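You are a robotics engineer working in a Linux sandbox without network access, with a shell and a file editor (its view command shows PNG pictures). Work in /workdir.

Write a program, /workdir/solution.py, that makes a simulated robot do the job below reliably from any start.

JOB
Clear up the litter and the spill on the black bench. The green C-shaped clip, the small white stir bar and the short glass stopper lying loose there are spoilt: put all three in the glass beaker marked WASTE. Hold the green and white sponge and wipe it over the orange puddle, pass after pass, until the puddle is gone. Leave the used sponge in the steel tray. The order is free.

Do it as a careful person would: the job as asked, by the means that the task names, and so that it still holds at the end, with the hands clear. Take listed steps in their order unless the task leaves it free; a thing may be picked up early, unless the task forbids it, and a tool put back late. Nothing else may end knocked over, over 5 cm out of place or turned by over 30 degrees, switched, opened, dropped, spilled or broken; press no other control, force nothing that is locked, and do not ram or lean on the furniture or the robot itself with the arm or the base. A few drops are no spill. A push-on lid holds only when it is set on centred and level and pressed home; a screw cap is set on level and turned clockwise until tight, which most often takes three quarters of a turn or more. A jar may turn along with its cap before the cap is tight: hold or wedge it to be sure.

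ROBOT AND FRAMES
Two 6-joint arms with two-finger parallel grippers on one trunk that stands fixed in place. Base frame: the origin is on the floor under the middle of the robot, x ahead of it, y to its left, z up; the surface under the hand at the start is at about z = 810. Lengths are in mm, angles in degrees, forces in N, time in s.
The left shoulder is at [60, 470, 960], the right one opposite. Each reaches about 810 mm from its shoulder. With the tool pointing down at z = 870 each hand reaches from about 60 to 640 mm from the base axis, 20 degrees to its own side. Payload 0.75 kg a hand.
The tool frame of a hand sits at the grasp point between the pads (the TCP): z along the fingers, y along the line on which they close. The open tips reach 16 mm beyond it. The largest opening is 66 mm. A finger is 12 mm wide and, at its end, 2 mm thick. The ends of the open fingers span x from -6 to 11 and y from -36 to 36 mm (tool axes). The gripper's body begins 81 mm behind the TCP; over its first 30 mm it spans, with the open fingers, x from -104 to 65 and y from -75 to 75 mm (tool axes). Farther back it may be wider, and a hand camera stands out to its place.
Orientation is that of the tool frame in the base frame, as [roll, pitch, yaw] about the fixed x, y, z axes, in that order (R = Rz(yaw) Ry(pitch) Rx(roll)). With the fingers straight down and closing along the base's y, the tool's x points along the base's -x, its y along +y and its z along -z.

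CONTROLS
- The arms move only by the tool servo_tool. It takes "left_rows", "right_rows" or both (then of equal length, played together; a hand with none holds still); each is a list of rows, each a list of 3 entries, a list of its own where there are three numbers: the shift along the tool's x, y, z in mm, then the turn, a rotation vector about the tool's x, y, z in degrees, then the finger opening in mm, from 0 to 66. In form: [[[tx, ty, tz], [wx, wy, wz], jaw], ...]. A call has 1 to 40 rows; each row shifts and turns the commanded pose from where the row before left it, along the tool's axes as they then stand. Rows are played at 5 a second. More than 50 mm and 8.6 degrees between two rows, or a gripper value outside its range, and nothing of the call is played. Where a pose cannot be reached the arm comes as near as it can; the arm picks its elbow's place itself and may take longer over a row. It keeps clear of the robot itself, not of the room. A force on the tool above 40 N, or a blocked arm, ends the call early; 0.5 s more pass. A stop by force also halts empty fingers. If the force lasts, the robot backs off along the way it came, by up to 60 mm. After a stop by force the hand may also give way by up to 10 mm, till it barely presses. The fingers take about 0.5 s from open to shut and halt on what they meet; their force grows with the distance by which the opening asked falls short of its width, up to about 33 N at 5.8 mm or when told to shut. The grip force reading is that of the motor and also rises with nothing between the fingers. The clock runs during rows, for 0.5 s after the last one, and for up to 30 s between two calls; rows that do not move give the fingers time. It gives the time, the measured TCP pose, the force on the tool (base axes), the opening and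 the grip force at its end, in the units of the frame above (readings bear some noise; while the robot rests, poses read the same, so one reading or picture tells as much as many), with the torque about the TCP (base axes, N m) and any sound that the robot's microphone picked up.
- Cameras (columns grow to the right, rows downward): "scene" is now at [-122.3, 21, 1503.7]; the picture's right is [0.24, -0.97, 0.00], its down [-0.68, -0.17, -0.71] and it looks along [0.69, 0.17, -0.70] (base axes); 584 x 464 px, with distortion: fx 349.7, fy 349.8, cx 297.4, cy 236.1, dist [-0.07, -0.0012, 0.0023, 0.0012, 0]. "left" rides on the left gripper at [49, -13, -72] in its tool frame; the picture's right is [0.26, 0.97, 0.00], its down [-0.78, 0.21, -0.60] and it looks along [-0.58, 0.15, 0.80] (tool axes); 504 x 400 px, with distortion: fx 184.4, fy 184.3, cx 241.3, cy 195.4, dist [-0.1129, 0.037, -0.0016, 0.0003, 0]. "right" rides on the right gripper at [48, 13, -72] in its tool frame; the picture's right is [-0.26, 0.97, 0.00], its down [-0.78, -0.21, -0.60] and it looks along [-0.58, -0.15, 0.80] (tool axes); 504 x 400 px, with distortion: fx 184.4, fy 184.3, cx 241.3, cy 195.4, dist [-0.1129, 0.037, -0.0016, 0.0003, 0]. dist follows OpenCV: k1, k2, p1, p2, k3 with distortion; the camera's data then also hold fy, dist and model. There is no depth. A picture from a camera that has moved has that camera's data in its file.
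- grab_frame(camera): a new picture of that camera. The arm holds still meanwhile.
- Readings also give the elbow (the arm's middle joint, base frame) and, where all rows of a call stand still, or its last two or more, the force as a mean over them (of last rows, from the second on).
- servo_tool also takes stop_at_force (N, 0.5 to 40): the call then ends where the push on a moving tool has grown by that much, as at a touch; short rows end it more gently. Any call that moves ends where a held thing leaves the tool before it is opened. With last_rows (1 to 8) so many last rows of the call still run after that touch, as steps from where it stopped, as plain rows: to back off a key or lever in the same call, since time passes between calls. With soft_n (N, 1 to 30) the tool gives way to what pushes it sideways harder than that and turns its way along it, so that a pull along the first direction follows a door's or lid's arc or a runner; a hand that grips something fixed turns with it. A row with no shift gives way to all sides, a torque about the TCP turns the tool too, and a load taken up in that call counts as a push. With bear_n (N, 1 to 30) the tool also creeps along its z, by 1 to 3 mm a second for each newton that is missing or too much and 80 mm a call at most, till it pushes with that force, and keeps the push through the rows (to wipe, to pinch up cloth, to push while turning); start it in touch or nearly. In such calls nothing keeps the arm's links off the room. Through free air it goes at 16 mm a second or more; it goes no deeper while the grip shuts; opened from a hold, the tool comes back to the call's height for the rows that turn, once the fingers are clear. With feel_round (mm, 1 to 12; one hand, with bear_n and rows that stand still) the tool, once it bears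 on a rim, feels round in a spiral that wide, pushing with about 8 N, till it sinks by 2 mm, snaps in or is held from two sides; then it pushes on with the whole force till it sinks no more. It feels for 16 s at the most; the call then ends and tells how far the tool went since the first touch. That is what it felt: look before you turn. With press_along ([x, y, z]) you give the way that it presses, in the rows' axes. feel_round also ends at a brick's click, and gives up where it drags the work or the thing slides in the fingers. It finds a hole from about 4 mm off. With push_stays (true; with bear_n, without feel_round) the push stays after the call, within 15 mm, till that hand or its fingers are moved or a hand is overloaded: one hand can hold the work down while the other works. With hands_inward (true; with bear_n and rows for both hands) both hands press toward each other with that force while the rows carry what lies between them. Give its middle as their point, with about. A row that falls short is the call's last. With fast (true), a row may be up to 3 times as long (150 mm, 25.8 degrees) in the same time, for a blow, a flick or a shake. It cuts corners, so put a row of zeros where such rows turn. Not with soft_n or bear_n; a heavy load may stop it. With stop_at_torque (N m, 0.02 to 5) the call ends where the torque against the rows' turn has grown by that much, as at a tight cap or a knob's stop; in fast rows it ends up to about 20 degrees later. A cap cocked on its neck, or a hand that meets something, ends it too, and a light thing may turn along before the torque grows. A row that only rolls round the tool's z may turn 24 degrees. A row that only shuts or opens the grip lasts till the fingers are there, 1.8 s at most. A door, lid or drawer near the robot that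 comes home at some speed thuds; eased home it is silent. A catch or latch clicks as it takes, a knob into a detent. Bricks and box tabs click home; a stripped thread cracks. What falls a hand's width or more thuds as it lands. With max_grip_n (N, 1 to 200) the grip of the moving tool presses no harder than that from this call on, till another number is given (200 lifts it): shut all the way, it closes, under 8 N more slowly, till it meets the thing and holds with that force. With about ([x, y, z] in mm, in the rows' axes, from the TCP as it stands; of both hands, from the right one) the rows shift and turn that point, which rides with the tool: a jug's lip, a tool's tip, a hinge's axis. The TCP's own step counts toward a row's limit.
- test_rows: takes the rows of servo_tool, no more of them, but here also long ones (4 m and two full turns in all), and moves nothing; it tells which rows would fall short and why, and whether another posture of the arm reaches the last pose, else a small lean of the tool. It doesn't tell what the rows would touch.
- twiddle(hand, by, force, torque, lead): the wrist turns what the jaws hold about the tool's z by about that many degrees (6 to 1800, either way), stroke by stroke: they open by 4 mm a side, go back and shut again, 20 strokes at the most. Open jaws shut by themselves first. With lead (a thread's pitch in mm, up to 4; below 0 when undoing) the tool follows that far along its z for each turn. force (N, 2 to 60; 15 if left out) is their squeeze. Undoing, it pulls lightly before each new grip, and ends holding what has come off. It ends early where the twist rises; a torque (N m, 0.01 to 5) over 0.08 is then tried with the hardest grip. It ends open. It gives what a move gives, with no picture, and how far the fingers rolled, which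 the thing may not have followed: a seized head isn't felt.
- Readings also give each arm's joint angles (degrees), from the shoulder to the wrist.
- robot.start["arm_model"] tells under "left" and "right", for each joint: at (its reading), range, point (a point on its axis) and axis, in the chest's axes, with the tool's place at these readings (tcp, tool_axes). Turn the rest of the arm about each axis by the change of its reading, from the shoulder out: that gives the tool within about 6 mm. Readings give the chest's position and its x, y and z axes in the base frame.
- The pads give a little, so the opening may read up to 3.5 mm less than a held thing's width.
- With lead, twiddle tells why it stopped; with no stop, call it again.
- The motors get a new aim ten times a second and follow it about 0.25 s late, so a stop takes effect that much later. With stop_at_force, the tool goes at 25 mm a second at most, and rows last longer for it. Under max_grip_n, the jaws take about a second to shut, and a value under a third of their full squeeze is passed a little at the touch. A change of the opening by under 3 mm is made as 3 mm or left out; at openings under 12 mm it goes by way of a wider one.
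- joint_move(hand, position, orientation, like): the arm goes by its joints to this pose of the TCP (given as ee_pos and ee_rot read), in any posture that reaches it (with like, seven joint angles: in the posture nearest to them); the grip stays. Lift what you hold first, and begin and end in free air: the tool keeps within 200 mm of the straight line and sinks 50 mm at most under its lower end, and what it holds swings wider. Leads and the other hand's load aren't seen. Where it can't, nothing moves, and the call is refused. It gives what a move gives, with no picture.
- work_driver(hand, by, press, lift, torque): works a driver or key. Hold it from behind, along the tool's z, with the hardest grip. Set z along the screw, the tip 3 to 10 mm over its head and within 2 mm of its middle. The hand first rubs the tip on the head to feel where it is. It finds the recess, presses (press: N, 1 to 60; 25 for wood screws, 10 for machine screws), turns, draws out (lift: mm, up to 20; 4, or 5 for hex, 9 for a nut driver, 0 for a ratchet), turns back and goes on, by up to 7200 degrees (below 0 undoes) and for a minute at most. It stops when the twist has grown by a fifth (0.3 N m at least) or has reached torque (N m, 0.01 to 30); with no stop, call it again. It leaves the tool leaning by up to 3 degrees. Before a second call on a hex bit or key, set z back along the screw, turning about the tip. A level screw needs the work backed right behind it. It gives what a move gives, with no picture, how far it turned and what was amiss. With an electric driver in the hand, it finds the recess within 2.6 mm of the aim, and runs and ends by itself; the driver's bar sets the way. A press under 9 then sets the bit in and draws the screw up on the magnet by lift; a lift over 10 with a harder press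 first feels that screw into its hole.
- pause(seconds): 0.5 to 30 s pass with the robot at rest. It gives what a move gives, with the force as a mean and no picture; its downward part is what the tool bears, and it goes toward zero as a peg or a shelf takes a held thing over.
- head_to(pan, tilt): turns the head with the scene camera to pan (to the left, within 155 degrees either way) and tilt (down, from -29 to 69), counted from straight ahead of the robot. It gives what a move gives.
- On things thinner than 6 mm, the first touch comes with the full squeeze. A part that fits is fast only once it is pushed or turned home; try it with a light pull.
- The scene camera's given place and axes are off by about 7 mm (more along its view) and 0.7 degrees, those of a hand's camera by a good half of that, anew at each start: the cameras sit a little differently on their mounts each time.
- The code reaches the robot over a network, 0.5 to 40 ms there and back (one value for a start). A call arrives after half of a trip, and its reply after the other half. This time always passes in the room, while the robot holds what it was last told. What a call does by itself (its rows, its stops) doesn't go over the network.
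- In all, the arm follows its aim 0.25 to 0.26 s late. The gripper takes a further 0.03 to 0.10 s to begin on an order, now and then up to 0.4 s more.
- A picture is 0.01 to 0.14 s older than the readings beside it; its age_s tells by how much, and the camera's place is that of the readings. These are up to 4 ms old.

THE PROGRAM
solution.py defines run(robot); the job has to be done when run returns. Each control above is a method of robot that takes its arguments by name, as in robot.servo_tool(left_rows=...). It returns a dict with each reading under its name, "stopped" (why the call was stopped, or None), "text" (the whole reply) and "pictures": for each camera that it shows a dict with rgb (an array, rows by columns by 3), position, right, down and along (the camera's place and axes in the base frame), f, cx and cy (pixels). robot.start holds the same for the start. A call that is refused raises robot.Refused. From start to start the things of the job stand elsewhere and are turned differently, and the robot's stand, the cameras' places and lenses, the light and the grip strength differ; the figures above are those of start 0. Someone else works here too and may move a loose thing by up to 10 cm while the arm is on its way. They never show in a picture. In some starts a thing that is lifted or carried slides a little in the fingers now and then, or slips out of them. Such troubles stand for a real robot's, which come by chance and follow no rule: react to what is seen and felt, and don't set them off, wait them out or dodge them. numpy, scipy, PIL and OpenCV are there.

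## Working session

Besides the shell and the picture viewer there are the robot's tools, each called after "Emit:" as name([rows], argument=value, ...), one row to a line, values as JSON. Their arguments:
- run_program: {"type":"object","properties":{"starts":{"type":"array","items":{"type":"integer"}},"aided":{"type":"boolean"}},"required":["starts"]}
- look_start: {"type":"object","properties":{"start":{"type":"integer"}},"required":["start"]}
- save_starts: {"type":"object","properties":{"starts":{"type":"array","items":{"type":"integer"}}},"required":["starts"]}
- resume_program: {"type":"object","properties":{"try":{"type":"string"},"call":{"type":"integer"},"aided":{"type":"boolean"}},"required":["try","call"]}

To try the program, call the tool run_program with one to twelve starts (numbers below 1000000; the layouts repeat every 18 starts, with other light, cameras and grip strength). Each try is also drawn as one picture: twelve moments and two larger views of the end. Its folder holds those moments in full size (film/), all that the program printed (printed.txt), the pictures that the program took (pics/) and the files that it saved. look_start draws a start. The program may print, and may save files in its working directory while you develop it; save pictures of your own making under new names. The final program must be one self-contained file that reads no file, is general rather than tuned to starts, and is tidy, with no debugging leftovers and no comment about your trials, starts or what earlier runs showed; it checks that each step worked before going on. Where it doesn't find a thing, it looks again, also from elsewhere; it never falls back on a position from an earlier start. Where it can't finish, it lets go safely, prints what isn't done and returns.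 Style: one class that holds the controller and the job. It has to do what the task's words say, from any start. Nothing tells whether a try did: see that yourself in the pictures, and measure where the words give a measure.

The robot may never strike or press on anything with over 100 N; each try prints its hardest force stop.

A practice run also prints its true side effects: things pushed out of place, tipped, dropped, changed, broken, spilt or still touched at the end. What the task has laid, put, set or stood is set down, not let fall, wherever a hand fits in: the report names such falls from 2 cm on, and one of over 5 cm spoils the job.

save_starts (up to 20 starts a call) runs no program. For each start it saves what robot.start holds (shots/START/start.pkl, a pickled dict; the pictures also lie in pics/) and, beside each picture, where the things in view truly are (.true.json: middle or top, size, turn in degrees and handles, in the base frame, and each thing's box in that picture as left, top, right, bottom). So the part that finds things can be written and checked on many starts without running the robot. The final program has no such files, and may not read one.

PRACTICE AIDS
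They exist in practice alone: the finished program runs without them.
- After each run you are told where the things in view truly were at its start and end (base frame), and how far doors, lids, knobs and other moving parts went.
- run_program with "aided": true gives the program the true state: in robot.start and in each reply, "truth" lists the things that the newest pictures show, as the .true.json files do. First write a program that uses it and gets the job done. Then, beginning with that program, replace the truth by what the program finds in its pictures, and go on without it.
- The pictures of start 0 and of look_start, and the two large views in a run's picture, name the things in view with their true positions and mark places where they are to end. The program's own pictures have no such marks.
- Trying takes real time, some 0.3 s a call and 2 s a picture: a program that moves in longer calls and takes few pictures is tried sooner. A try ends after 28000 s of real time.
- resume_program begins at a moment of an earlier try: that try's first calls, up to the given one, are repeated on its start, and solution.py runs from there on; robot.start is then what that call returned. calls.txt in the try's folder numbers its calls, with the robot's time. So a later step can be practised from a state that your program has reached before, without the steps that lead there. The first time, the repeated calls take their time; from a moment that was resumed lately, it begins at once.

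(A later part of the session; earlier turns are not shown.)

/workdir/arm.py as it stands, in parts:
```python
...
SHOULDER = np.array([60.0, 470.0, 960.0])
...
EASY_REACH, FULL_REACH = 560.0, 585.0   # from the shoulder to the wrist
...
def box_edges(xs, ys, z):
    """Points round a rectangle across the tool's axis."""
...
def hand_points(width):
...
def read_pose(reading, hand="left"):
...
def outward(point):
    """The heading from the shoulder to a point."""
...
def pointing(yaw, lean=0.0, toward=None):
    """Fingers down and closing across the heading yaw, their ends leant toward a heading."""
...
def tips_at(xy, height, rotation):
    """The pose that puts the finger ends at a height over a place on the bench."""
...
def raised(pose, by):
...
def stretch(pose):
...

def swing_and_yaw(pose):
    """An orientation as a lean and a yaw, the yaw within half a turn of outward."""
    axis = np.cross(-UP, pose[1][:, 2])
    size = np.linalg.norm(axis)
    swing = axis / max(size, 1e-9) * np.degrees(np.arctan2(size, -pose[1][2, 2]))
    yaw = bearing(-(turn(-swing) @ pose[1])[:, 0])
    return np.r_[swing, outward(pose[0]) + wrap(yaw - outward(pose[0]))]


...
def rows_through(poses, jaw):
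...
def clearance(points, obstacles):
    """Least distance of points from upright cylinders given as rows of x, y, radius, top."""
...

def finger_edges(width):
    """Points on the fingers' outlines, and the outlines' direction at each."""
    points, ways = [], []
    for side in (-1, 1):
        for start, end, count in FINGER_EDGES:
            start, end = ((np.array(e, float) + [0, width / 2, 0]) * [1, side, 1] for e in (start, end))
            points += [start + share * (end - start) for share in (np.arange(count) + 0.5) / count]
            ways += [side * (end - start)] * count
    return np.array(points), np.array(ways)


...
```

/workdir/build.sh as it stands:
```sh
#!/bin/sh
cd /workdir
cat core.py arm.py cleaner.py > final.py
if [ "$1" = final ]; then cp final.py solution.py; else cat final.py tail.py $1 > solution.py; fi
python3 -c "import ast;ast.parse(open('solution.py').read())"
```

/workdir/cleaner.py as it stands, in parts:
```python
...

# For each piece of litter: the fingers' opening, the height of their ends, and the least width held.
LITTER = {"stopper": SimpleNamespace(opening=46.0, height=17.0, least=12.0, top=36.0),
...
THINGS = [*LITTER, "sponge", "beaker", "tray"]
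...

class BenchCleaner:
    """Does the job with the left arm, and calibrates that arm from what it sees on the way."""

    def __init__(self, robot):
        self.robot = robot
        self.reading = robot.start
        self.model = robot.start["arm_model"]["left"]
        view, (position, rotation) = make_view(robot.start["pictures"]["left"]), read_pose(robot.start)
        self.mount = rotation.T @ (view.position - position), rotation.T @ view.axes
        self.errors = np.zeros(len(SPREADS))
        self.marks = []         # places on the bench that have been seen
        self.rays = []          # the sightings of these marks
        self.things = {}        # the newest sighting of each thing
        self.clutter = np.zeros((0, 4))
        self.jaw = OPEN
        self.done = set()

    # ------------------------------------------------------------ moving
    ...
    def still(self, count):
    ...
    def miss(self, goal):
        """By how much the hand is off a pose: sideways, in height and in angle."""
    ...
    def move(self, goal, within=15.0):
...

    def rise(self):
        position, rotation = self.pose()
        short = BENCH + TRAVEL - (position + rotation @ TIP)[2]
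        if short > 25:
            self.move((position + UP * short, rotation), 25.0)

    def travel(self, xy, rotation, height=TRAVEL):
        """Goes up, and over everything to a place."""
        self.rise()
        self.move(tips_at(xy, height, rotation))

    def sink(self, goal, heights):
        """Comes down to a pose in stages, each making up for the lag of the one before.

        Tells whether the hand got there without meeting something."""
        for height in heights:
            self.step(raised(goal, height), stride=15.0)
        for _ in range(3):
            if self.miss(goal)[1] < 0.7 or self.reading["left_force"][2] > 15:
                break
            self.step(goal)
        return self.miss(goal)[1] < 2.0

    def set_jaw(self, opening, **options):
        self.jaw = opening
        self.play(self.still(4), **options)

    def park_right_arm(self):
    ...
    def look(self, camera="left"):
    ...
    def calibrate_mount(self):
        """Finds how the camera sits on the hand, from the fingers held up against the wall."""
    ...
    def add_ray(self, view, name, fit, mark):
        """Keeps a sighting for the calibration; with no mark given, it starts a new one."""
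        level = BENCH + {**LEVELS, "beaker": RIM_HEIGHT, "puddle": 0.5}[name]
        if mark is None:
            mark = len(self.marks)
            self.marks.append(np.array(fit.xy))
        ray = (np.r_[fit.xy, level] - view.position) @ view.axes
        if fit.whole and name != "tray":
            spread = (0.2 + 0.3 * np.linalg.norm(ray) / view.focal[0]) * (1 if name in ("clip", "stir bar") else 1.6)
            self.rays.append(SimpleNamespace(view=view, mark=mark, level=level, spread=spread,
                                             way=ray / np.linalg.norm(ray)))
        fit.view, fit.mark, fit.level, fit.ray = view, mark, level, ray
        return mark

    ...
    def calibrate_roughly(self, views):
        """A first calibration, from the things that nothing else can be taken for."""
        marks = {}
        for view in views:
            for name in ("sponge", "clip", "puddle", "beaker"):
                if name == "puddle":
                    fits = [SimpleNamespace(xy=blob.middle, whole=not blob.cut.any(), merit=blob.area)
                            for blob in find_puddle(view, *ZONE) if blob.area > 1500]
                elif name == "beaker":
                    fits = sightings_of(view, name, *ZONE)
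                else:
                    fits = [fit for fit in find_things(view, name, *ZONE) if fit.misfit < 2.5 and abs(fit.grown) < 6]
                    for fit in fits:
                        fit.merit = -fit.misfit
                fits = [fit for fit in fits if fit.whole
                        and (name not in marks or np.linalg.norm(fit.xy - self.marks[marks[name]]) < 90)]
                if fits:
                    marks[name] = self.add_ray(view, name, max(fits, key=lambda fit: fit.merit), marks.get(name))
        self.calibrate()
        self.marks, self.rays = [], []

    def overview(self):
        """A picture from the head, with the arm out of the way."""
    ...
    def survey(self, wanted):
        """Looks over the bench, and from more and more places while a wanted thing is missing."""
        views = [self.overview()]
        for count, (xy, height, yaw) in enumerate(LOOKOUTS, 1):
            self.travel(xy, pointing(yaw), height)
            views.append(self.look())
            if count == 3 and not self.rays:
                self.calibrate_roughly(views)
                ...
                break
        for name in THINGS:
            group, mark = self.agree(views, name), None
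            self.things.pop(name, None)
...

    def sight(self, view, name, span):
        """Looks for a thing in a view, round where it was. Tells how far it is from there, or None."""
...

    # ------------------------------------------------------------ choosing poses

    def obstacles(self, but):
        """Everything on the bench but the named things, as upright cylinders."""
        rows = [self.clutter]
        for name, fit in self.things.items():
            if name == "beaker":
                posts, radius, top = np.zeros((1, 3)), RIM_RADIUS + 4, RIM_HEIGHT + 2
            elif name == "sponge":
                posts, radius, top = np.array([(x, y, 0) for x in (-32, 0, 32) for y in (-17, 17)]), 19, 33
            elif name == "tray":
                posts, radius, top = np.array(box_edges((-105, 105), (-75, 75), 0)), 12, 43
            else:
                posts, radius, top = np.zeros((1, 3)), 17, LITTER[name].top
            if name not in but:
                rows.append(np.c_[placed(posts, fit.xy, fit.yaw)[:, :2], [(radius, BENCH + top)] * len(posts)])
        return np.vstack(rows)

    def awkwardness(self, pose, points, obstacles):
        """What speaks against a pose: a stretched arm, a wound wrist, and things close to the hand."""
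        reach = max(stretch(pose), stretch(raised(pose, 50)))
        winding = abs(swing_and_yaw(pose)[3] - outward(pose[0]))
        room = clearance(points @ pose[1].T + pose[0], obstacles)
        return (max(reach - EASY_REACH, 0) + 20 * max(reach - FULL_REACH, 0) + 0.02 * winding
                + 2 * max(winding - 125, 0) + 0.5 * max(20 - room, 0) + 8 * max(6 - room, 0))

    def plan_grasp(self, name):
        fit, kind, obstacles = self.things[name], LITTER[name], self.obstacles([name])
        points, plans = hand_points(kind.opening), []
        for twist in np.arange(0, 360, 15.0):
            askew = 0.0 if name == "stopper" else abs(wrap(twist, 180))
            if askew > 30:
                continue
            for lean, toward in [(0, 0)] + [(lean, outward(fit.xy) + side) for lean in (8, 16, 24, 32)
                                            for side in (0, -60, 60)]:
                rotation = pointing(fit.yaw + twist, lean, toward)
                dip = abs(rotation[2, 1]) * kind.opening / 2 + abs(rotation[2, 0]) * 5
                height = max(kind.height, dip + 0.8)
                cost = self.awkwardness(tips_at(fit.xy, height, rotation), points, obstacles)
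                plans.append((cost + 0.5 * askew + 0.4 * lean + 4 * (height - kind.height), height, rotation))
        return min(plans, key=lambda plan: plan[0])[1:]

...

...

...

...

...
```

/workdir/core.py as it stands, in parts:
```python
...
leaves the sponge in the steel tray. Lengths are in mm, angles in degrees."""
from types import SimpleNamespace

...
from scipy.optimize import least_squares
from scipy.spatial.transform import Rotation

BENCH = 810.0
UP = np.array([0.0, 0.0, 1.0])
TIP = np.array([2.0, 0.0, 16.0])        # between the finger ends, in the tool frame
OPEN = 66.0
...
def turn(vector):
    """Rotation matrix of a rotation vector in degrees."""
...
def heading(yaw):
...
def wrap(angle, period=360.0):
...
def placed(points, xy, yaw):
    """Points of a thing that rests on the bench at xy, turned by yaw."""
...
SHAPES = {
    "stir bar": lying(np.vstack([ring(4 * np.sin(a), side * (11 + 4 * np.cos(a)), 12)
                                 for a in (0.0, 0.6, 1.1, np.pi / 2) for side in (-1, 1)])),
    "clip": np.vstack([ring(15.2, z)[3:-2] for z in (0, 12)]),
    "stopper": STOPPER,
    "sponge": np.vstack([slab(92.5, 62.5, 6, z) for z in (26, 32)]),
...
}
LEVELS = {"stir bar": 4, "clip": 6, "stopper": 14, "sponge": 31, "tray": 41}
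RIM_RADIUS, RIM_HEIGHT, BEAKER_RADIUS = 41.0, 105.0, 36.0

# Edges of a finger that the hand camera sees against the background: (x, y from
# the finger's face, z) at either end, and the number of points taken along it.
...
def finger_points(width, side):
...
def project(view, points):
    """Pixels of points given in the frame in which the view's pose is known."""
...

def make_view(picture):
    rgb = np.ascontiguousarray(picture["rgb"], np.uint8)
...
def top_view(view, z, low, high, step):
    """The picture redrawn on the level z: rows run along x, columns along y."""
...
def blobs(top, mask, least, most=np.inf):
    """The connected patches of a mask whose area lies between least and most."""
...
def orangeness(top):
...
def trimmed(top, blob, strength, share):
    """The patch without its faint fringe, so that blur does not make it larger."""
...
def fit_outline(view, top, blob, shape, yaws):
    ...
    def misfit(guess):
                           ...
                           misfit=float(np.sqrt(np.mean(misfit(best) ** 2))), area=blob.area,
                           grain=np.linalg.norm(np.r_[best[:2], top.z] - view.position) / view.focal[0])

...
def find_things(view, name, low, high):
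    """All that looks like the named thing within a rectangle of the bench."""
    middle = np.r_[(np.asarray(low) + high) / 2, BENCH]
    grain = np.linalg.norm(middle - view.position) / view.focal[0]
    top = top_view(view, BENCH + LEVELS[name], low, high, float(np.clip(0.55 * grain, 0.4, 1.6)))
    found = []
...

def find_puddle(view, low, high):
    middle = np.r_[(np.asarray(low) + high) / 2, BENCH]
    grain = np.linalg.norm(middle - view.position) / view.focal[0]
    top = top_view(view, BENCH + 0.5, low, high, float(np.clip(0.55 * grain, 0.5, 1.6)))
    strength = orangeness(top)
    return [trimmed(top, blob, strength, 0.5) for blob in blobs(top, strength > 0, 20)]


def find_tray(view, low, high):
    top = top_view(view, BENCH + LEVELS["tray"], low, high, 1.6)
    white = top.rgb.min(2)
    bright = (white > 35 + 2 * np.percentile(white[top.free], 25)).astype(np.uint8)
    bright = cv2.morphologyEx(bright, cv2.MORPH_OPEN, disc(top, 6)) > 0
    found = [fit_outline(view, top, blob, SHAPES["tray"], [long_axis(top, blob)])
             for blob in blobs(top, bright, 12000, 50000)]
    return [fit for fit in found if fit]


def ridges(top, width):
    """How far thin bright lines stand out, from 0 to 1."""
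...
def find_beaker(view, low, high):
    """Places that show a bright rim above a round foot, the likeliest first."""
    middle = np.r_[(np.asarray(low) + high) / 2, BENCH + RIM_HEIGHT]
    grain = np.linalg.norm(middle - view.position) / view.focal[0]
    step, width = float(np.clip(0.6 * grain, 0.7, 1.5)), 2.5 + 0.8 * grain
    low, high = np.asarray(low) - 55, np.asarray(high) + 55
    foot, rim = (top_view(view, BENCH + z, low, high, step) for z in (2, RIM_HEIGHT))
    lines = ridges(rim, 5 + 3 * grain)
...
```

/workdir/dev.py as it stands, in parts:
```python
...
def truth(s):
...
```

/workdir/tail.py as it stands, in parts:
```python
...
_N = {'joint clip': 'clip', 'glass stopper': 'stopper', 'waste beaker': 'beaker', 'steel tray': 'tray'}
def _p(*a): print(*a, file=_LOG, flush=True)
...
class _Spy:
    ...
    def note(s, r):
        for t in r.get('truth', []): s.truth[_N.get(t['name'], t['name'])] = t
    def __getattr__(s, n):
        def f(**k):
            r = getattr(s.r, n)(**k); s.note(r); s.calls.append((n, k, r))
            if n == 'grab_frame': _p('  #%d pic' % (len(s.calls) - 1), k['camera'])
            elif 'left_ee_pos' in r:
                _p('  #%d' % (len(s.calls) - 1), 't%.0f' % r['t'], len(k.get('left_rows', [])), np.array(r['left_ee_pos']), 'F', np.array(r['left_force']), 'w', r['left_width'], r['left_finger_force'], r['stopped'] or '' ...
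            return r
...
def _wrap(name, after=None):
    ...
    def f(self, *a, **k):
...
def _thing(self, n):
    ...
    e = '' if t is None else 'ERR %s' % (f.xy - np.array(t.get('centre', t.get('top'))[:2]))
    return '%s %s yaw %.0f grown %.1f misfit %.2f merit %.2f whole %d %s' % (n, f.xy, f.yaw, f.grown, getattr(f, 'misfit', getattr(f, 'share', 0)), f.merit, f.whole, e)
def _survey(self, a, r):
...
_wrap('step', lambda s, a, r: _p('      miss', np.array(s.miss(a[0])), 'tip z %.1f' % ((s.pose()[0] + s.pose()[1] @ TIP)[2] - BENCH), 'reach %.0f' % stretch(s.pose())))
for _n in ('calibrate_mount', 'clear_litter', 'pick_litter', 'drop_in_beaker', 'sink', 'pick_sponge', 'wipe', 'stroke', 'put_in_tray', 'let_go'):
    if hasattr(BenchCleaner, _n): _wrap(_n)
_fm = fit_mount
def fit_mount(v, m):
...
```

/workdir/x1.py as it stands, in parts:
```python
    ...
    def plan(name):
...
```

View /workdir/my/m.png

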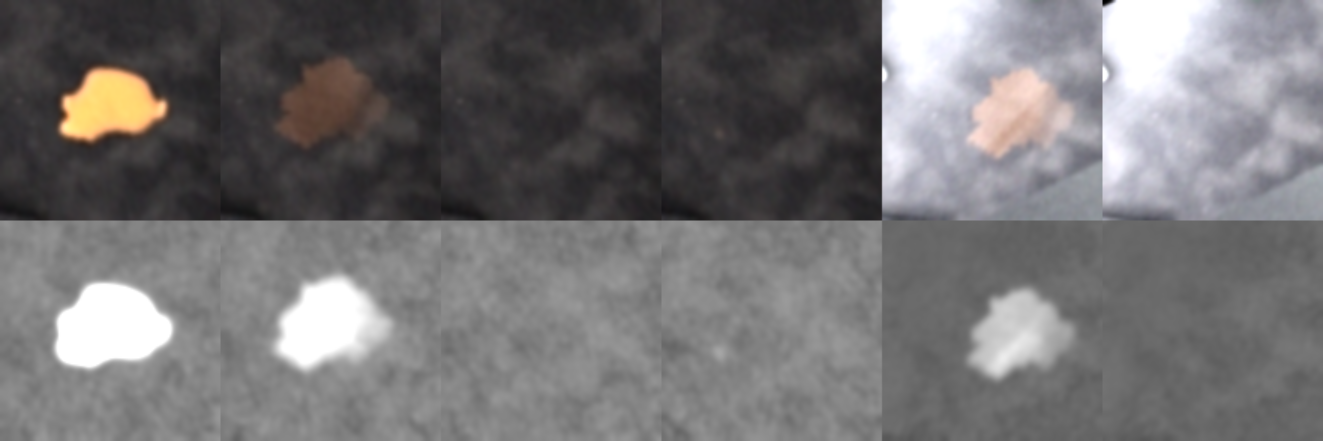

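```bash
cd /workdir && python3 - <<'EOF'
s=open('core.py').read()
old=s[s.index("def find_puddle"):s.index("def find_tray")]
new='''def find_puddle(view, low, high):
    top = top_view(view, BENCH, low, high, 1.5)
    strength = orangeness(top)
    found = [trimmed(top, blob, strength, 0.5) for blob in blobs(top, strength > 0, 800)]
    return [SimpleNamespace(xy=blob.middle, yaw=0.0, points=top.xy[blob.mask], area=blob.area,
                            whole=not blob.cut.any(), grain=grain_at(view, blob.middle)) for blob in found]


def find_wet(view, spill):
    """The points on and round a spill that still have a tinge of its colour."""
    top = top_view(view, BENCH, spill.min(0) - 60, spill.max(0) + 60, 1.5)
    red, _, blue = cv2.split(cv2.GaussianBlur(top.rgb, (0, 0), 1.5))
    tinge = (red - blue) / (red + blue + 20)
    near = cKDTree(spill).query(top.xy)[0] < 40
    wet = blobs(top, near & (tinge > np.median(tinge[top.free]) + 0.05), 20)
    return np.vstack([top.xy[blob.mask] for blob in wet] + [np.zeros((0, 2))])


'''
s=s.replace(old,new)
s=s.replace("from scipy.spatial.transform","from scipy.spatial import cKDTree\nfrom scipy.spatial.transform")
s=s.replace('''def make_view(picture):''','''def grain_at(view, xy, height=0.0):
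    """The size of a pixel at a place."""
    return np.linalg.norm(np.r_[xy, BENCH + height] - view.position) / view.focal[0]


def make_view(picture):''')
s=s.replace('''                           grain=np.linalg.norm(np.r_[best[:2], top.z] - view.position) / view.focal[0])''','''                           grain=grain_at(view, best[:2]))''')
s=s.replace('''    middle = np.r_[(np.asarray(low) + high) / 2, BENCH]
    grain = np.linalg.norm(middle - view.position) / view.focal[0]
    top = top_view(view, BENCH + LEVELS[name], low, high, float(np.clip(0.55 * grain, 0.4, 1.6)))''','''    step = float(np.clip(0.55 * grain_at(view, (low + high) / 2), 0.4, 1.6))
    top = top_view(view, BENCH + LEVELS[name], low, high, step)''')
s=s.replace('''    middle = np.r_[(np.asarray(low) + high) / 2, BENCH + RIM_HEIGHT]
    grain = np.linalg.norm(middle - view.position) / view.focal[0]
''','''    grain = grain_at(view, (low + high) / 2, RIM_HEIGHT)
''')
s=s.replace('''    low, high = np.asarray(low) - 55, np.asarray(high) + 55
    foot, rim = (top_view(view, BENCH + z, low, high, step) for z in (2, RIM_HEIGHT))''','''    foot, rim = (top_view(view, BENCH + z, low - 55, high + 55, step) for z in (2, RIM_HEIGHT))''')
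s=s.replace('''LEVELS = {"stir bar": 4, "clip": 6, "stopper": 14, "sponge": 31, "tray": 41}
RIM_RADIUS, RIM_HEIGHT, BEAKER_RADIUS = 41.0, 105.0, 36.0''','''RIM_RADIUS, RIM_HEIGHT, BEAKER_RADIUS = 41.0, 105.0, 36.0
# The height at which each thing is measured in a picture.
LEVELS = {"stopper": 14, "clip": 6, "stir bar": 4, "sponge": 31, "puddle": 0, "beaker": RIM_HEIGHT, "tray": 41}''')
open('core.py','w').write(s)

s=open('arm.py').read()
s=s.replace('''def swing_and_yaw(pose):''','''def within_reach(xy, height, rotation):
    """Like tips_at, but leaning outward as far as the arm needs to get there with ease."""
    for lean in range(0, 44, 4):
        pose = tips_at(xy, height, pointing(0, lean, outward(xy)) @ pointing(0).T @ rotation)
        if stretch(pose) < EASY_REACH + 10:
            break
    return pose


def swing_and_yaw(pose):''')
s=s.replace('''def finger_edges(width):''','''def room_round(pose, points, obstacles):
    return clearance(points @ pose[1].T + pose[0], obstacles)


def awkwardness(pose, points, obstacles):
    """What speaks against a pose: a stretched arm, a wound wrist, and things close to the hand."""
    reach = max(stretch(pose), stretch(raised(pose, 50)))
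    winding = abs(swing_and_yaw(pose)[3] - outward(pose[0]))
    room = room_round(pose, points, obstacles)
    return (max(reach - EASY_REACH, 0) + 20 * max(reach - FULL_REACH, 0) + 0.02 * winding
            + 2 * max(winding - 125, 0) + 0.5 * max(20 - room, 0) + 8 * max(6 - room, 0))


def finger_edges(width):''')
open('arm.py','w').write(s)

s=open('cleaner.py').read()
a=s.index('# For each piece of litter');b=s.index('class BenchCleaner')
s=s[:a]+'''# How each thing is taken: the fingers' opening, the height of their ends, the
# widths that a good hold may have, and the thing's own height.
GRIPS = {"stopper": SimpleNamespace(opening=46.0, height=17.0, widths=(14, 36), top=36.0),
         "clip": SimpleNamespace(opening=50.0, height=2.5, widths=(8, 34), top=12.0),
         "stir bar": SimpleNamespace(opening=28.0, height=1.2, widths=(3, 12), top=8.0),
         "sponge": SimpleNamespace(opening=OPEN, height=10.0, widths=(8, 60), top=32.0)}
LITTER = ["stopper", "clip", "stir bar"]
GRIP_FORCE = 13.0
TRAY_FLOOR, TRAY_DEPTH = np.array([170.0, 110.0]), 3.0
ZONE = np.array([[190.0, -330.0], [700.0, 600.0]])     # the part of the bench that is searched
TRAVEL = 175.0                                         # height of the finger ends between places
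LOOKOUTS = [((380, 220), 235, -20), ((400, 180), 175, -70), ((400, 220), 195, 40),
            ((330, 20), 175, -60), ((300, 340), 175, -30), ((480, 90), 175, -40),
            ((500, 380), 175, -10), ((260, 160), 175, -55)]
# By how much a thing's patch is usually larger than its shape, the play in that, and the most misfit.
LIKENESS = {"stir bar": (0.7, 1.5, 0.7), "clip": (1.3, 2.5, 1.6), "stopper": (1.3, 2.8, 1.5),
            "sponge": (0.0, 3.5, 2.0), "tray": (5.0, 9.0, 3.0)}


def sightings_of(view, name, low, high, leeway=1.0):
    """The places in a rectangle of the bench that pass for the named thing, each with a merit."""
    if name == "beaker":
        found = [fit for fit in find_beaker(view, low, high) if fit.score > 0.33 and abs(fit.grown) < 4 * leeway]
        merits = [fit.score * fit.share for fit in found]
    elif name == "puddle":
        found = find_puddle(view, low, high)
        merits = [fit.area / 5000 for fit in found]
    else:
        found = find_tray(view, low, high) if name == "tray" else find_things(view, name, low, high)
        usual, play, rough = LIKENESS[name]
        merits = [1 - (np.hypot((fit.grown - usual) / play, fit.misfit / rough) / leeway) ** 2 for fit in found]
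    for fit, merit in zip(found, merits):
        fit.merit = merit * (1.0 if fit.whole else 0.5)
    return [fit for fit in found if fit.merit > 0]


'''+s[b:]
s=s.replace('''        self.clutter = np.zeros((0, 4))
        self.jaw = OPEN
        self.done = set()
''','''        self.spill = None       # the points that the puddle covered when it was first seen
        self.jaw = OPEN
        self.held = None        # what the hand has taken, where, and its outline in the tool frame
        self.done = set()
''')
a=s.index('    def rise(self):');b=s.index('    def sink(')
s=s[:a]+'''    def rise(self):
        position, rotation = self.pose()
        tips = position + rotation @ TIP
        if tips[2] < BENCH + TRAVEL - 25:
            self.step((position + UP * min(80.0, BENCH + TRAVEL + 15 - tips[2]), rotation), stride=25.0)
            self.move(within_reach(tips[:2], TRAVEL, rotation), 25.0)

    def travel(self, xy, rotation, height=TRAVEL):
        """Goes up, and over everything to a place."""
        self.rise()
        self.move(within_reach(xy, height, rotation))

'''+s[b:]
s=s.replace('''        self.jaw = opening
        self.play(self.still(4), **options)
''','''        """Opens or shuts the fingers, and waits till they stand still."""
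        self.jaw = opening
        for _ in range(5):
            before = self.reading["left_width"]
            self.play(self.still(3), **options)
            if min(abs(self.reading["left_width"] - width) for width in (before, opening)) < 1.5:
                break
''')
s=s.replace('''        for side in (-1, 1):
            finger = project(view, finger_points(view.width, side) @ rotation.T + position)
            cv2.fillConvexPoly(view.free, cv2.convexHull(np.clip(finger, -999, 1999).astype(np.int32)), 0)
        return view
''','''        parts = [finger_points(view.width, side) for side in (-1, 1)] + ([self.held.points] if self.held else [])
        for part in parts:
            hidden = project(view, part @ rotation.T + position)
            cv2.fillConvexPoly(view.free, cv2.convexHull(np.clip(hidden, -999, 1999).astype(np.int32)), 0)
        return view
''')
s=s.replace('''        level = BENCH + {**LEVELS, "beaker": RIM_HEIGHT, "puddle": 0.5}[name]
''','''        level = BENCH + LEVELS[name]
''')
a=s.index('                if name == "puddle":\n                    fits = [Simple');b=s.index('                if fits:\n')
s=s[:a]+'''                fits = [fit for fit in sightings_of(view, name, *ZONE, leeway=2.5) if fit.whole
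                        and (name not in marks or np.linalg.norm(fit.xy - self.marks[marks[name]]) < 90)]
'''+s[b:]
s=s.replace('for name in THINGS:\n            group','for name in LEVELS:\n            group')
a=s.index('    # ------------------------------------------------------------ choosing poses')
s=s[:a]+'''    # ------------------------------------------------------------ choosing poses

    def obstacles(self, but):
        """Everything that is known to stand on the bench but one thing, as upright cylinders."""
        rows = [np.zeros((0, 4))]
        for name, fit in self.things.items():
            if name in (but, "puddle"):
                continue
            if name == "beaker":
                posts, radius, top = np.zeros((1, 3)), RIM_RADIUS + 4, RIM_HEIGHT + 2
            elif name == "sponge":
                posts, radius, top = np.array([(x, y, 0) for x in (-32, 0, 32) for y in (-17, 17)]), 19, 33
            elif name == "tray":
                posts, radius, top = np.array(box_edges((-100, 100), (-70, 70), 0)), 14, 43
            else:
                posts, radius, top = np.zeros((1, 3)), 17, GRIPS[name].top
            rows.append(np.c_[placed(posts, fit.xy, fit.yaw)[:, :2], [(radius, BENCH + top)] * len(posts)])
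        return np.vstack(rows)

    def plan_grasp(self, name):
        """The best height and orientation for taking a thing."""
        fit, grip, obstacles = self.things[name], GRIPS[name], self.obstacles(name)
        if name == "sponge":
            choices = [(self.plan_rest(lean)[0], pointing(fit.yaw + twist, lean))
                       for lean in range(0, 33, 4) for twist in (0, 180)]
        else:
            leans = [(0, 0)] + [(lean, outward(fit.xy) + side) for lean in (8, 16, 24, 32) for side in (0, -60, 60)]
            twists = [(twist, abs(wrap(twist, 180)) * (name != "stopper")) for twist in range(0, 360, 15)]
            choices = [(0.5 * askew + 0.4 * lean, pointing(fit.yaw + twist, lean, toward))
                       for twist, askew in twists if askew <= 30 for lean, toward in leans]
        points, plans = hand_points(grip.opening), []
        for cost, rotation in choices:
            height = max(grip.height, abs(rotation[2, 1]) * grip.opening / 2 + abs(rotation[2, 0]) * 5 + 0.8)
            cost += awkwardness(tips_at(fit.xy, height, rotation), points, obstacles) + 4 * (height - grip.height)
            plans.append((cost, height, rotation))
        return min(plans, key=lambda plan: plan[0])[1:]

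    def plan_rest(self, lean):
        """The cost, place and orientation of setting the sponge in the tray, held with this lean."""
        tray, plans = self.things["tray"], []
        frame = turn(UP * tray.yaw)[:2, :2]
        for along, across, twist in product(range(-35, 36, 7), (-12, 0, 12), range(-40, 41, 8)):
            xy, yaw = tray.xy + frame @ (along, across), outward(tray.xy) + twist
            corners = (placed(SHAPES["sponge"], xy, yaw)[:, :2] - tray.xy) @ frame
            spare = (TRAY_FLOOR / 2 - np.abs(corners)).min()
            reach = stretch(tips_at(xy, GRIPS["sponge"].height, pointing(yaw, lean)))
            plans.append((2 * max(15 - spare, 0) + max(reach - EASY_REACH, 0) + 20 * max(reach - FULL_REACH, 0)
                          + 0.3 * lean + 0.02 * abs(along), xy, pointing(yaw, lean)))
        return min(plans, key=lambda plan: plan[0])

    def plan_lanes(self, wet):
        """Arcs about the shoulder that take the sponge over the wet points and touch nothing else.

        On such an arc only the first joint moves, so the pressure stays even."""
        obstacles, points = self.obstacles("sponge"), np.vstack([hand_points(35.0), self.held.points])
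        radii, ways = np.linalg.norm(wet - SHOULDER[:2], axis=1), np.array([outward(point) for point in wet])
        span = max(np.ptp(radii) - 45, 0)
        radii = (radii.min() + radii.max()) / 2 + np.linspace(-span / 2, span / 2, int(np.ceil(span / 35)) + 1)
        step, plans = np.degrees(8 / radii.mean()), []
        over = max(step, (9 * step - np.ptp(ways)) / 2)
        ways = np.arange(ways.min() - over, ways.max() + over + step / 2, step)
        for twist in (0, -30, 30, -60, 60, -90, 90):
            lanes, covered = [], np.zeros(len(wet), bool)
            for radius in radii:
                spots = [(SHOULDER[:2] + radius * heading(way), way + twist) for way in ways]
                poses = [tips_at(xy, self.held.height, pointing(yaw, self.held.lean)) for xy, yaw in spots]
                clear = [room_round(pose, points, obstacles) > 10 and stretch(pose) < FULL_REACH for pose in poses]
                lane = max((list(run) for ok, run in groupby(range(len(ways)), clear.__getitem__) if ok),
                           key=len, default=[])
                if len(lane) > 3:
                    lanes.append([poses[index] for index in lane])
                    for xy, yaw in (spots[index] for index in lane):
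                        covered |= (np.abs((wet - xy) @ turn(UP * yaw)[:2, :2]) < (40, 18)).all(1)
            plans.append((covered.mean() - 2e-4 * abs(twist), lanes))
        return max(plans, key=lambda plan: plan[0])[1]

    # ------------------------------------------------------------ taking and letting go

    def close_in(self, name):
        """Comes down over a thing, looking again and again. Gives the pose for the grasp, or None."""
        for _ in range(4):
            height, rotation = self.plan_grasp(name)
            self.jaw = GRIPS[name].opening
            self.travel(self.things[name].xy, rotation)
            planned = self.things[name]
            for above, span in ((110, 150), (45, 110), (14, 90)):
                self.step(within_reach(self.things[name].xy, GRIPS[name].top + above, rotation))
                if self.sight(self.look(), name, span) is None:
                    return None
                now = self.things[name]
                turned = 0 if name == "stopper" else wrap(now.yaw - planned.yaw, 180)
                if np.linalg.norm(now.xy - planned.xy) > 15 or abs(turned) > 20:
                    break
                rotation, planned = turn(UP * turned) @ rotation, now
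            else:
                return tips_at(now.xy, height, rotation)
        return None

    def pick(self, name):
        goal, grip = self.close_in(name), GRIPS[name]
        if goal is None:
            return False
        gap, over = self.miss(goal)[1], grip.top - grip.height
        if not self.sink(goal, [over + (gap - over) * share for share in (0.7, 0.45, 0.2)] + [over / 2, 2.0]):
            return False
        self.set_jaw(0.0, max_grip_n=GRIP_FORCE)
        fit, (position, rotation) = self.things.pop(name), self.pose()
        outline = SHAPES[name] * [1.15, 1.15, 1]
        outline = np.vstack([outline + UP * 3, outline * [1, 1, 0] - UP * 3])
        self.held = SimpleNamespace(name=name, xy=fit.xy, rotation=rotation, height=grip.height,
                                    lean=np.linalg.norm(swing_and_yaw(goal)[:3]),
                                    points=(placed(outline, fit.xy, fit.yaw) - position) @ rotation)
        return self.holds()

    def holds(self):
        least, most = GRIPS[self.held.name].widths
        return least < self.reading["left_width"] < most

    def release(self, opening):
        self.set_jaw(min(opening, OPEN))
        self.held = None
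        self.rise()

    def set_down(self, xy, rotation, floor=0.0):
        """Lowers the held thing till it rests, from wherever the hand is over the place, and lets go."""
        self.sink(tips_at(xy, floor + self.held.height - 1, rotation), [45, 20, 8, 3])
        self.release(GRIPS[self.held.name].opening)

    def let_go(self):
        """Puts back whatever is still in the hand, and takes the hand up."""
        if self.held and self.holds():
            self.travel(self.held.xy, self.held.rotation)
            self.set_down(self.held.xy, self.held.rotation)
        elif self.held:
            self.release(self.reading["left_width"] + 14)
        self.rise()
        self.jaw = OPEN

    # ------------------------------------------------------------ the litter

    def drop_in_beaker(self):
        """Lowers the held piece into the beaker as far as the fingers fit, and lets go."""
        for _ in range(4):
            rotation = pointing(outward(self.things["beaker"].xy), 14)
            self.travel(self.things["beaker"].xy, rotation)
            for above in (None, 35):
                if above:
                    self.step(tips_at(self.things["beaker"].xy, RIM_HEIGHT + above, rotation))
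                moved = self.sight(self.look(), "beaker", 130) if self.holds() else None
                if moved is None:
                    return False
                if moved > 15:
                    break
            else:
                opening = self.reading["left_width"] + 10
                depth = float(np.clip(2.1 * (27 - opening / 2), 8, 28))
                mouth = tips_at(self.things["beaker"].xy, RIM_HEIGHT, rotation)
                for along in (-20, 0, depth / 2, depth):
                    self.step((mouth[0] + rotation[:, 2] * along, rotation), stride=15.0)
                if not self.holds():
                    return False
                self.release(opening)
                return True
        return False

    def lies_about(self, name):
        """Whether the piece has been seen on the bench, outside the beaker."""
        return name in self.things and not ("beaker" in self.things and np.linalg.norm(
            self.things[name].xy - self.things["beaker"].xy) < RIM_RADIUS)

    def clear_litter(self, name):
        for _ in range(5):
            if self.lies_about(name) and "beaker" in self.things:
                if self.pick(name) and self.drop_in_beaker():
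                    return True
                self.let_go()
            self.survey([name, "beaker"])
            if not self.lies_about(name):
                return name in self.things
        return False

    # ------------------------------------------------------------ the spill

    def wet_points(self):
        """What is left of the spill; the same picture brings the tray's place up to date."""
        view = self.overview()
        self.sight(view, "tray", 260)
        return find_wet(view, self.spill)

    def stroke(self, lane, press):
        """Presses the sponge down at one end of a lane and wipes to and fro three times."""
        self.move(raised(lane[0], 40))
        self.sink(raised(lane[0], -press), [20, 9, 3])
        position, rotation = read_pose(self.reading)
        sweep = outward(lane[-1][0]) - outward(lane[0][0])
        arc = [(SHOULDER + turn(UP * angle) @ (position - SHOULDER), turn(UP * angle) @ rotation)
               for angle in np.linspace(0, sweep, len(lane) // 2 + 1)]
        for _ in range(3):
            if not self.play(rows_through(arc + arc[-2::-1], self.jaw)):
                break
        self.step(raised(self.pose(), 65))

    def wipe(self):
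        """Wipes pass after pass till no tinge is left, or the sponge is lost."""
        wet = np.vstack([self.spill, self.wet_points()])
        for press in (4.0, 5.0, 6.0, 7.0, 7.0):
            for count, lane in enumerate(self.plan_lanes(wet[::max(1, len(wet) // 400)])):
                if count == 0:
                    self.travel((lane[0][0] + lane[0][1] @ TIP)[:2], lane[0][1])
                if not self.holds():
                    return False
                self.stroke(lane, press)
            wet = self.wet_points()
            if not len(wet):
                return True
        return False

    def put_in_tray(self):
        for _ in range(3):
            _, xy, rotation = self.plan_rest(self.held.lean)
            self.travel(xy, rotation)
            if not self.holds():
                return
            moved = self.sight(self.look(), "tray", 260)
            if moved is None or moved < 15:
                self.set_down(xy, rotation, TRAY_DEPTH)
                return

    def sponge_in_tray(self):
        if not {"sponge", "tray"} <= set(self.things):
            return False
        sponge, tray = self.things["sponge"], self.things["tray"]
        corners = (placed(SHAPES["sponge"], sponge.xy, sponge.yaw)[:, :2] - tray.xy) @ turn(UP * tray.yaw)[:2, :2]
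        return bool((np.abs(corners) < TRAY_FLOOR / 2 + 18).all())

    def clear_spill(self):
        for _ in range(5):
            if {"sponge", "tray"} <= set(self.things) and self.pick("sponge"):
                if "puddle" not in self.done and self.wipe():
                    self.done.add("puddle")
                if self.holds():
                    self.put_in_tray()
            self.let_go()
            self.survey(["sponge", "tray"])
            if "sponge" not in self.things or ("puddle" in self.done and self.sponge_in_tray()):
                return

    # ------------------------------------------------------------ the whole job

    def work(self):
        self.park_right_arm()
        self.reading = self.robot.head_to(pan=12, tilt=50)
        self.calibrate_mount()
        self.survey(list(LEVELS))
        if "puddle" in self.things:
            self.spill = self.things["puddle"].points
        for name in LITTER:
            if self.clear_litter(name):
                self.done.add(name)
        if self.spill is not None:
            self.clear_spill()
        if self.sponge_in_tray():
            self.done.add("sponge")

    def run(self):
        try:
            self.work()
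        except (RuntimeError, self.robot.Refused) as trouble:
            print("Stopped:", trouble)
            self.let_go()
        aims = {**{name: f"the {name} is not known to be in the beaker" for name in LITTER},
                "puddle": "the puddle is not wiped up", "sponge": "the sponge is not in the tray"}
        undone = [text for name, text in aims.items() if name not in self.done]
        print("Not done: " + "; ".join(undone) if undone else "All done.")


def run(robot):
    BenchCleaner(robot).run()
'''
open('cleaner.py','w').write(s)
s=open('core.py').read()
s=s.replace("from types import SimpleNamespace","from itertools import groupby, product\nfrom types import SimpleNamespace")
open('core.py','w').write(s)
s=open('tail.py').read()
s=s.replace("'pick_litter', 'drop_in_beaker', 'sink', 'pick_sponge',","'pick', 'drop_in_beaker', 'set_down', 'clear_spill',")
s=s.replace("""        for t in r.get('truth', []): s.truth[_N.get(t['name'], t['name'])] = t
""","""        for t in r.get('truth', []):
            n = _N.get(t['name'], t['name']); c = np.array(t.get('centre', t.get('top')))
            if n in LEVELS and n in s.truth:
                o = np.array(s.truth[n].get('centre', s.truth[n].get('top')))
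                if np.linalg.norm(c - o) > 2.5: _p('  TRUTH', n, o, '->', c, 'tilt', t.get('tilt'))
            s.truth[n] = t
""")
s=s.replace("getattr(f, 'misfit', getattr(f, 'share', 0))","getattr(f, 'misfit', getattr(f, 'share', 0))").replace("f.yaw, f.grown,","f.yaw, getattr(f, 'grown', 0),")
s=s.replace("_fm = fit_mount","_wrap('wet_points', lambda s, a, r: _p('   WET', len(r) * 2.25, r.mean(0) if len(r) else ''))\n_wrap('plan_lanes', lambda s, a, r: _p('   LANES', [len(l) for l in r], [round(swing_and_yaw(l[0])[3] - outward(l[0][0])) for l in r], 'lean %.0f' % s.held.lean))\n_fm = fit_mount")
open('tail.py','w').write(s)
EOF
cat > lg.py <<'EOF'
import sys,re,glob
# lg.py run [brief|from to]
d=sorted(glob.glob('/workdir/runs/'+sys.argv[1]+'*'))
for r in d:
    s=open(r+'/log.txt').read()
    s=re.sub(r'\n +miss',' miss',s);s=re.sub(r' +',' ',s);L=s.split('\n')
    print('=====',r.split('/')[-1],open(r+'/printed.txt').read().strip()[-300:])
    if len(sys.argv)>3:
        n=0
        for l in L:
            m=re.match(r' ?#(\d+)',l)
            if m:n=int(m.group(1))
            if int(sys.argv[2])<=n<=int(sys.argv[3]):print(l[:230])
    else:
        n=0
        for l in L:
            m=re.match(r' ?#(\d+)',l)
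            if m:n=int(m.group(1))
            stop=m and re.search(r' w [\d.]+ [\d.]+ [A-Za-z]',l.split(' miss')[0]+' ') 
            if stop or re.search(r'False|None [a-z]|WET|LANES|Trace|Error|cpu|SURVEY|mount \[',l) or (len(sys.argv)>2 and 'TRUTH' in l) or (re.search(r'sight ([\d.]+)',l) and float(re.search(r'sight ([\d.]+)',l).group(1))>5): print(n,l.split(' errors')[0][:200])
EOF
./build.sh
```

```text
(no output)
```

Emit:
run_program(starts=[1,3,8], aided=true)

```text
start 1: the program ran to its end; ended at 246 s after 191 calls; force stops 0; side effects: none; picture: runs/009_start1/film.png
truly, at the start (base frame, mm): joint clip middle [323.0, 141.0, 816.0], turned -177.0 degrees; waste beaker middle [440.0, 337.0, 863.0], turned 144.0 degrees; stir bar middle [277.0, 87.0, 814.0], turned 111.0 degrees; glass stopper middle [428.0, 9.0, 828.0], turned -29.0 degrees; sponge middle [265.0, 291.0, 826.0]; steel tray top [305.0, -150.0, 813.0], turned -90.0 degrees; drying frame middle [520.0, -722.0, 928.0], turned -90.0 degrees; calculator 0 key middle [521.0, 73.0, 826.0], slid to -0.0 (shut 0.0, open 2.0); record sheet middle [525.0, 525.0, 810.0], its own corners [[382.0, 638.0, 810.0], [371.0, 428.0, 810.0], [668.0, 412.0, 810.0], [679.0, 622.0, 810.0]], 100% lying open; calculator 1 key middle [545.0, 70.0, 828.0], slid to -0.0 (shut 0.0, open 2.0); calculator point key middle [517.0, 44.0, 826.0], slid to -0.0 (shut 0.0, open 2.0); calculator 2 key middle [540.0, 41.0, 828.0], slid to -0.0 (shut 0.0, open 2.0); calculator 7 key middle [591.0, 64.0, 832.0], slid to -0.0 (shut 0.0, open 2.0); wide-mouth bottle middle [740.0, 360.0, 917.0], turned -130.0 degrees; calculator equals key middle [513.0, 15.0, 826.0], slid to -0.0 (shut 0.0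, open 2.0); crystallising dish middle [765.0, 468.0, 1156.0], turned -153.0 degrees
truly, at the end (base frame, mm): joint clip middle [424.0, 329.0, 820.0], turned 135.0 degrees; waste beaker middle [439.0, 337.0, 863.0], turned 144.0 degrees; stir bar middle [447.0, 358.0, 818.0], turned 26.0 degrees; glass stopper middle [454.0, 337.0, 832.0], turned -10.0 degrees; sponge middle [304.0, -139.0, 830.0]; steel tray top [305.0, -150.0, 813.0], turned -90.0 degrees; calculator 0 key middle [521.0, 73.0, 826.0], slid to -0.0 (shut 0.0, open 2.0); calculator point key middle [517.0, 44.0, 826.0], slid to -0.0 (shut 0.0, open 2.0); calculator equals key middle [513.0, 15.0, 826.0], slid to -0.0 (shut 0.0, open 2.0); calculator 1 key middle [545.0, 70.0, 828.0], slid to -0.0 (shut 0.0, open 2.0); calculator plus key middle [509.0, -14.0, 826.0], slid to -0.0 (shut 0.0, open 2.0); calculator 2 key middle [540.0, 41.0, 828.0], slid to -0.0 (shut 0.0, open 2.0); steel tray middle [305.0, -150.0, 831.0], turned -90.0 degrees; calculator 3 key middle [536.0, 12.0, 828.0], slid to -0.0 (shut 0.0, open 2.0); calculator 4 key middle [568.0, 67.0, 830.0], slid to -0.0 (shut 0.0, open 2.0); calculator minus key middle [532.0, -17.0, 828.0], slid to -0.0 (shut 0.0, open 2.0)
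truly, parts that move: calculator 0 key slides from 0 (shut) to 2 (open) mm: -0 at the start, -0 to -0 on the way, -0 at the end; calculator 1 key slides from 0 (shut) to 2 (open) mm: -0 at the start, -0 to -0 on the way, -0 at the end; calculator point key slides from 0 (shut) to 2 (open) mm: -0 at the start, -0 to -0 on the way, -0 at the end; calculator 2 key slides from 0 (shut) to 2 (open) mm: -0 at the start, -0 to -0 on the way, -0 at the end; calculator 7 key slides from 0 (shut) to 2 (open) mm: -0 at the start, -0 to -0 on the way, -0 at the end; calculator equals key slides from 0 (shut) to 2 (open) mm: -0 at the start, -0 to -0 on the way, -0 at the end; calculator 3 key slides from 0 (shut) to 2 (open) mm: -0 at the start, -0 to -0 on the way, -0 at the end; calculator 6 key slides from 0 (shut) to 2 (open) mm: -0 at the start, -0 to -0 on the way, -0 at the end
All done.

start 3: the program ran to its end; ended at 248 s after 195 calls; force stops 0; side effects: none; picture: runs/009_start3/film.png
truly, at the start (base frame, mm): joint clip middle [406.0, 120.0, 816.0], turned -49.0 degrees; waste beaker middle [412.0, 356.0, 863.0], turned 179.0 degrees; stir bar middle [382.0, 48.0, 814.0], turned 78.0 degrees; glass stopper middle [266.0, 63.0, 828.0], turned 14.0 degrees; sponge middle [282.0, 221.0, 826.0]; steel tray top [305.0, -100.0, 813.0], turned -90.0 degrees; steel tray middle [305.0, -100.0, 831.0], turned -90.0 degrees; calculator plus key middle [509.0, 36.0, 826.0], slid to -0.0 (shut 0.0, open 2.0); calculator equals key middle [513.0, 65.0, 826.0], slid to -0.0 (shut 0.0, open 2.0); calculator minus key middle [532.0, 33.0, 828.0], slid to -0.0 (shut 0.0, open 2.0); glass rod middle [508.0, -105.0, 813.0], turned -153.0 degrees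; glass rod middle [496.0, -135.0, 813.0], turned -150.0 degrees; glass rod middle [520.0, -75.0, 813.0], turned -156.0 degrees; calculator point key middle [517.0, 94.0, 826.0], slid to -0.0 (shut 0.0, open 2.0); calculator 3 key middle [536.0, 62.0, 828.0], slid to -0.0 (shut 0.0, open 2.0); calculator times key middle [555.0, 30.0, 830.0], slid to -0.0 (shut 0.0, open 2.0)
truly, at the end (base frame, mm): joint clip middle [422.0, 377.0, 829.0], turned -22.0 degrees; waste beaker middle [422.0, 353.0, 863.0], turned -180.0 degrees; stir bar middle [438.0, 342.0, 818.0], turned -85.0 degrees; glass stopper middle [412.0, 352.0, 828.0], turned 78.0 degrees; sponge middle [303.0, -89.0, 830.0]; steel tray top [305.0, -100.0, 813.0], turned -90.0 degrees; calculator 0 key middle [521.0, 123.0, 826.0], slid to -0.0 (shut 0.0, open 2.0); calculator point key middle [517.0, 94.0, 826.0], slid to -0.0 (shut 0.0, open 2.0); calculator equals key middle [513.0, 65.0, 826.0], slid to -0.0 (shut 0.0, open 2.0); steel tray middle [305.0, -100.0, 831.0], turned -90.0 degrees; calculator plus key middle [509.0, 36.0, 826.0], slid to -0.0 (shut 0.0, open 2.0); calculator 1 key middle [545.0, 120.0, 828.0], slid to -0.0 (shut 0.0, open 2.0); calculator 2 key middle [540.0, 91.0, 828.0], slid to -0.0 (shut 0.0, open 2.0); calculator 3 key middle [536.0, 62.0, 828.0], slid to -0.0 (shut 0.0, open 2.0); calculator minus key middle [532.0, 33.0, 828.0], slid to -0.0 (shut 0.0, open 2.0); calculator 4 key middle [568.0, 117.0, 830.0], slid to -0.0 (shut 0.0, open 2.0)
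truly, parts that move: calculator plus key slides from 0 (shut) to 2 (open) mm: -0 at the start, -0 to -0 on the way, -0 at the end; calculator equals key slides from 0 (shut) to 2 (open) mm: -0 at the start, -0 to -0 on the way, -0 at the end; calculator minus key slides from 0 (shut) to 2 (open) mm: -0 at the start, -0 to -0 on the way, -0 at the end; calculator point key slides from 0 (shut) to 2 (open) mm: -0 at the start, -0 to -0 on the way, -0 at the end; calculator 3 key slides from 0 (shut) to 2 (open) mm: -0 at the start, -0 to -0 on the way, -0 at the end; calculator times key slides from 0 (shut) to 2 (open) mm: -0 at the start, -0 to -0 on the way, -0 at the end; calculator 0 key slides from 0 (shut) to 2 (open) mm: -0 at the start, -0 to -0 on the way, -0 at the end; calculator 1 key slides from 0 (shut) to 2 (open) mm: -0 at the start, -0 to -0 on the way, -0 at the end
All done.

start 8: the program ran to its end; ended at 287 s after 210 calls; force stops 0; side effects: none; picture: runs/009_start8/film.png
truly, at the start (base frame, mm): joint clip middle [294.0, 90.0, 816.0], turned -147.0 degrees; waste beaker middle [573.0, 211.0, 863.0], turned -140.0 degrees; stir bar middle [324.0, 144.0, 814.0], turned -69.0 degrees; glass stopper middle [425.0, 72.0, 828.0], turned -33.0 degrees; sponge middle [361.0, 319.0, 826.0]; steel tray top [305.0, -150.0, 813.0], turned -90.0 degrees; drying frame middle [520.0, -722.0, 928.0], turned -90.0 degrees; calculator 0 key middle [521.0, 73.0, 826.0], slid to -0.0 (shut 0.0, open 2.0); calculator point key middle [517.0, 44.0, 826.0], slid to -0.0 (shut 0.0, open 2.0); calculator 1 key middle [545.0, 70.0, 828.0], slid to -0.0 (shut 0.0, open 2.0)
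truly, at the end (base frame, mm): joint clip middle [587.0, 198.0, 820.0], turned 151.0 degrees; waste beaker middle [580.0, 207.0, 863.0], turned -140.0 degrees; sponge middle [300.0, -136.0, 830.0]; steel tray top [305.0, -156.0, 813.0], turned -90.0 degrees; calculator 0 key middle [521.0, 73.0, 826.0], slid to -0.0 (shut 0.0, open 2.0); calculator point key middle [517.0, 44.0, 826.0], slid to -0.0 (shut 0.0, open 2.0); calculator equals key middle [513.0, 15.0, 826.0], slid to -0.0 (shut 0.0, open 2.0); calculator 1 key middle [545.0, 70.0, 828.0], slid to -0.0 (shut 0.0, open 2.0); calculator 2 key middle [540.0, 41.0, 828.0], slid to -0.0 (shut 0.0, open 2.0); calculator plus key middle [509.0, -14.0, 826.0], slid to -0.0 (shut 0.0, open 2.0); calculator 3 key middle [536.0, 12.0, 828.0], slid to -0.0 (shut 0.0, open 2.0); calculator 4 key middle [568.0, 67.0, 830.0], slid to -0.0 (shut 0.0, open 2.0); drying frame middle [520.0, -722.0, 928.0], turned -90.0 degrees; steel tray middle [305.0, -156.0, 831.0], turned -90.0 degrees; calculator minus key middle [532.0, -17.0, 828.0], slid to -0.0 (shut 0.0, open 2.0); calculator 5 key middle [564.0, 38.0, 830.0], slid to -0.0 (shut 0.0, open 2.0)
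truly, parts that move: calculator 0 key slides from 0 (shut) to 2 (open) mm: -0 at the start, -0 to -0 on the way, -0 at the end; calculator point key slides from 0 (shut) to 2 (open) mm: -0 at the start, -0 to -0 on the way, -0 at the end; calculator 1 key slides from 0 (shut) to 2 (open) mm: -0 at the start, -0 to -0 on the way, -0 at the end; calculator 4 key slides from 0 (shut) to 2 (open) mm: -0 at the start, -0 to -0 on the way, -0 at the end; calculator 2 key slides from 0 (shut) to 2 (open) mm: -0 at the start, -0 to -0 on the way, -0 at the end; calculator 7 key slides from 0 (shut) to 2 (open) mm: -0 at the start, -0 to -0 on the way, -0 at the end; calculator 5 key slides from 0 (shut) to 2 (open) mm: -0 at the start, -0 to -0 on the way, -0 at the end; calculator equals key slides from 0 (shut) to 2 (open) mm: -0 at the start, -0 to -0 on the way, -0 at the end
Not done: the sponge is not in the tray
```

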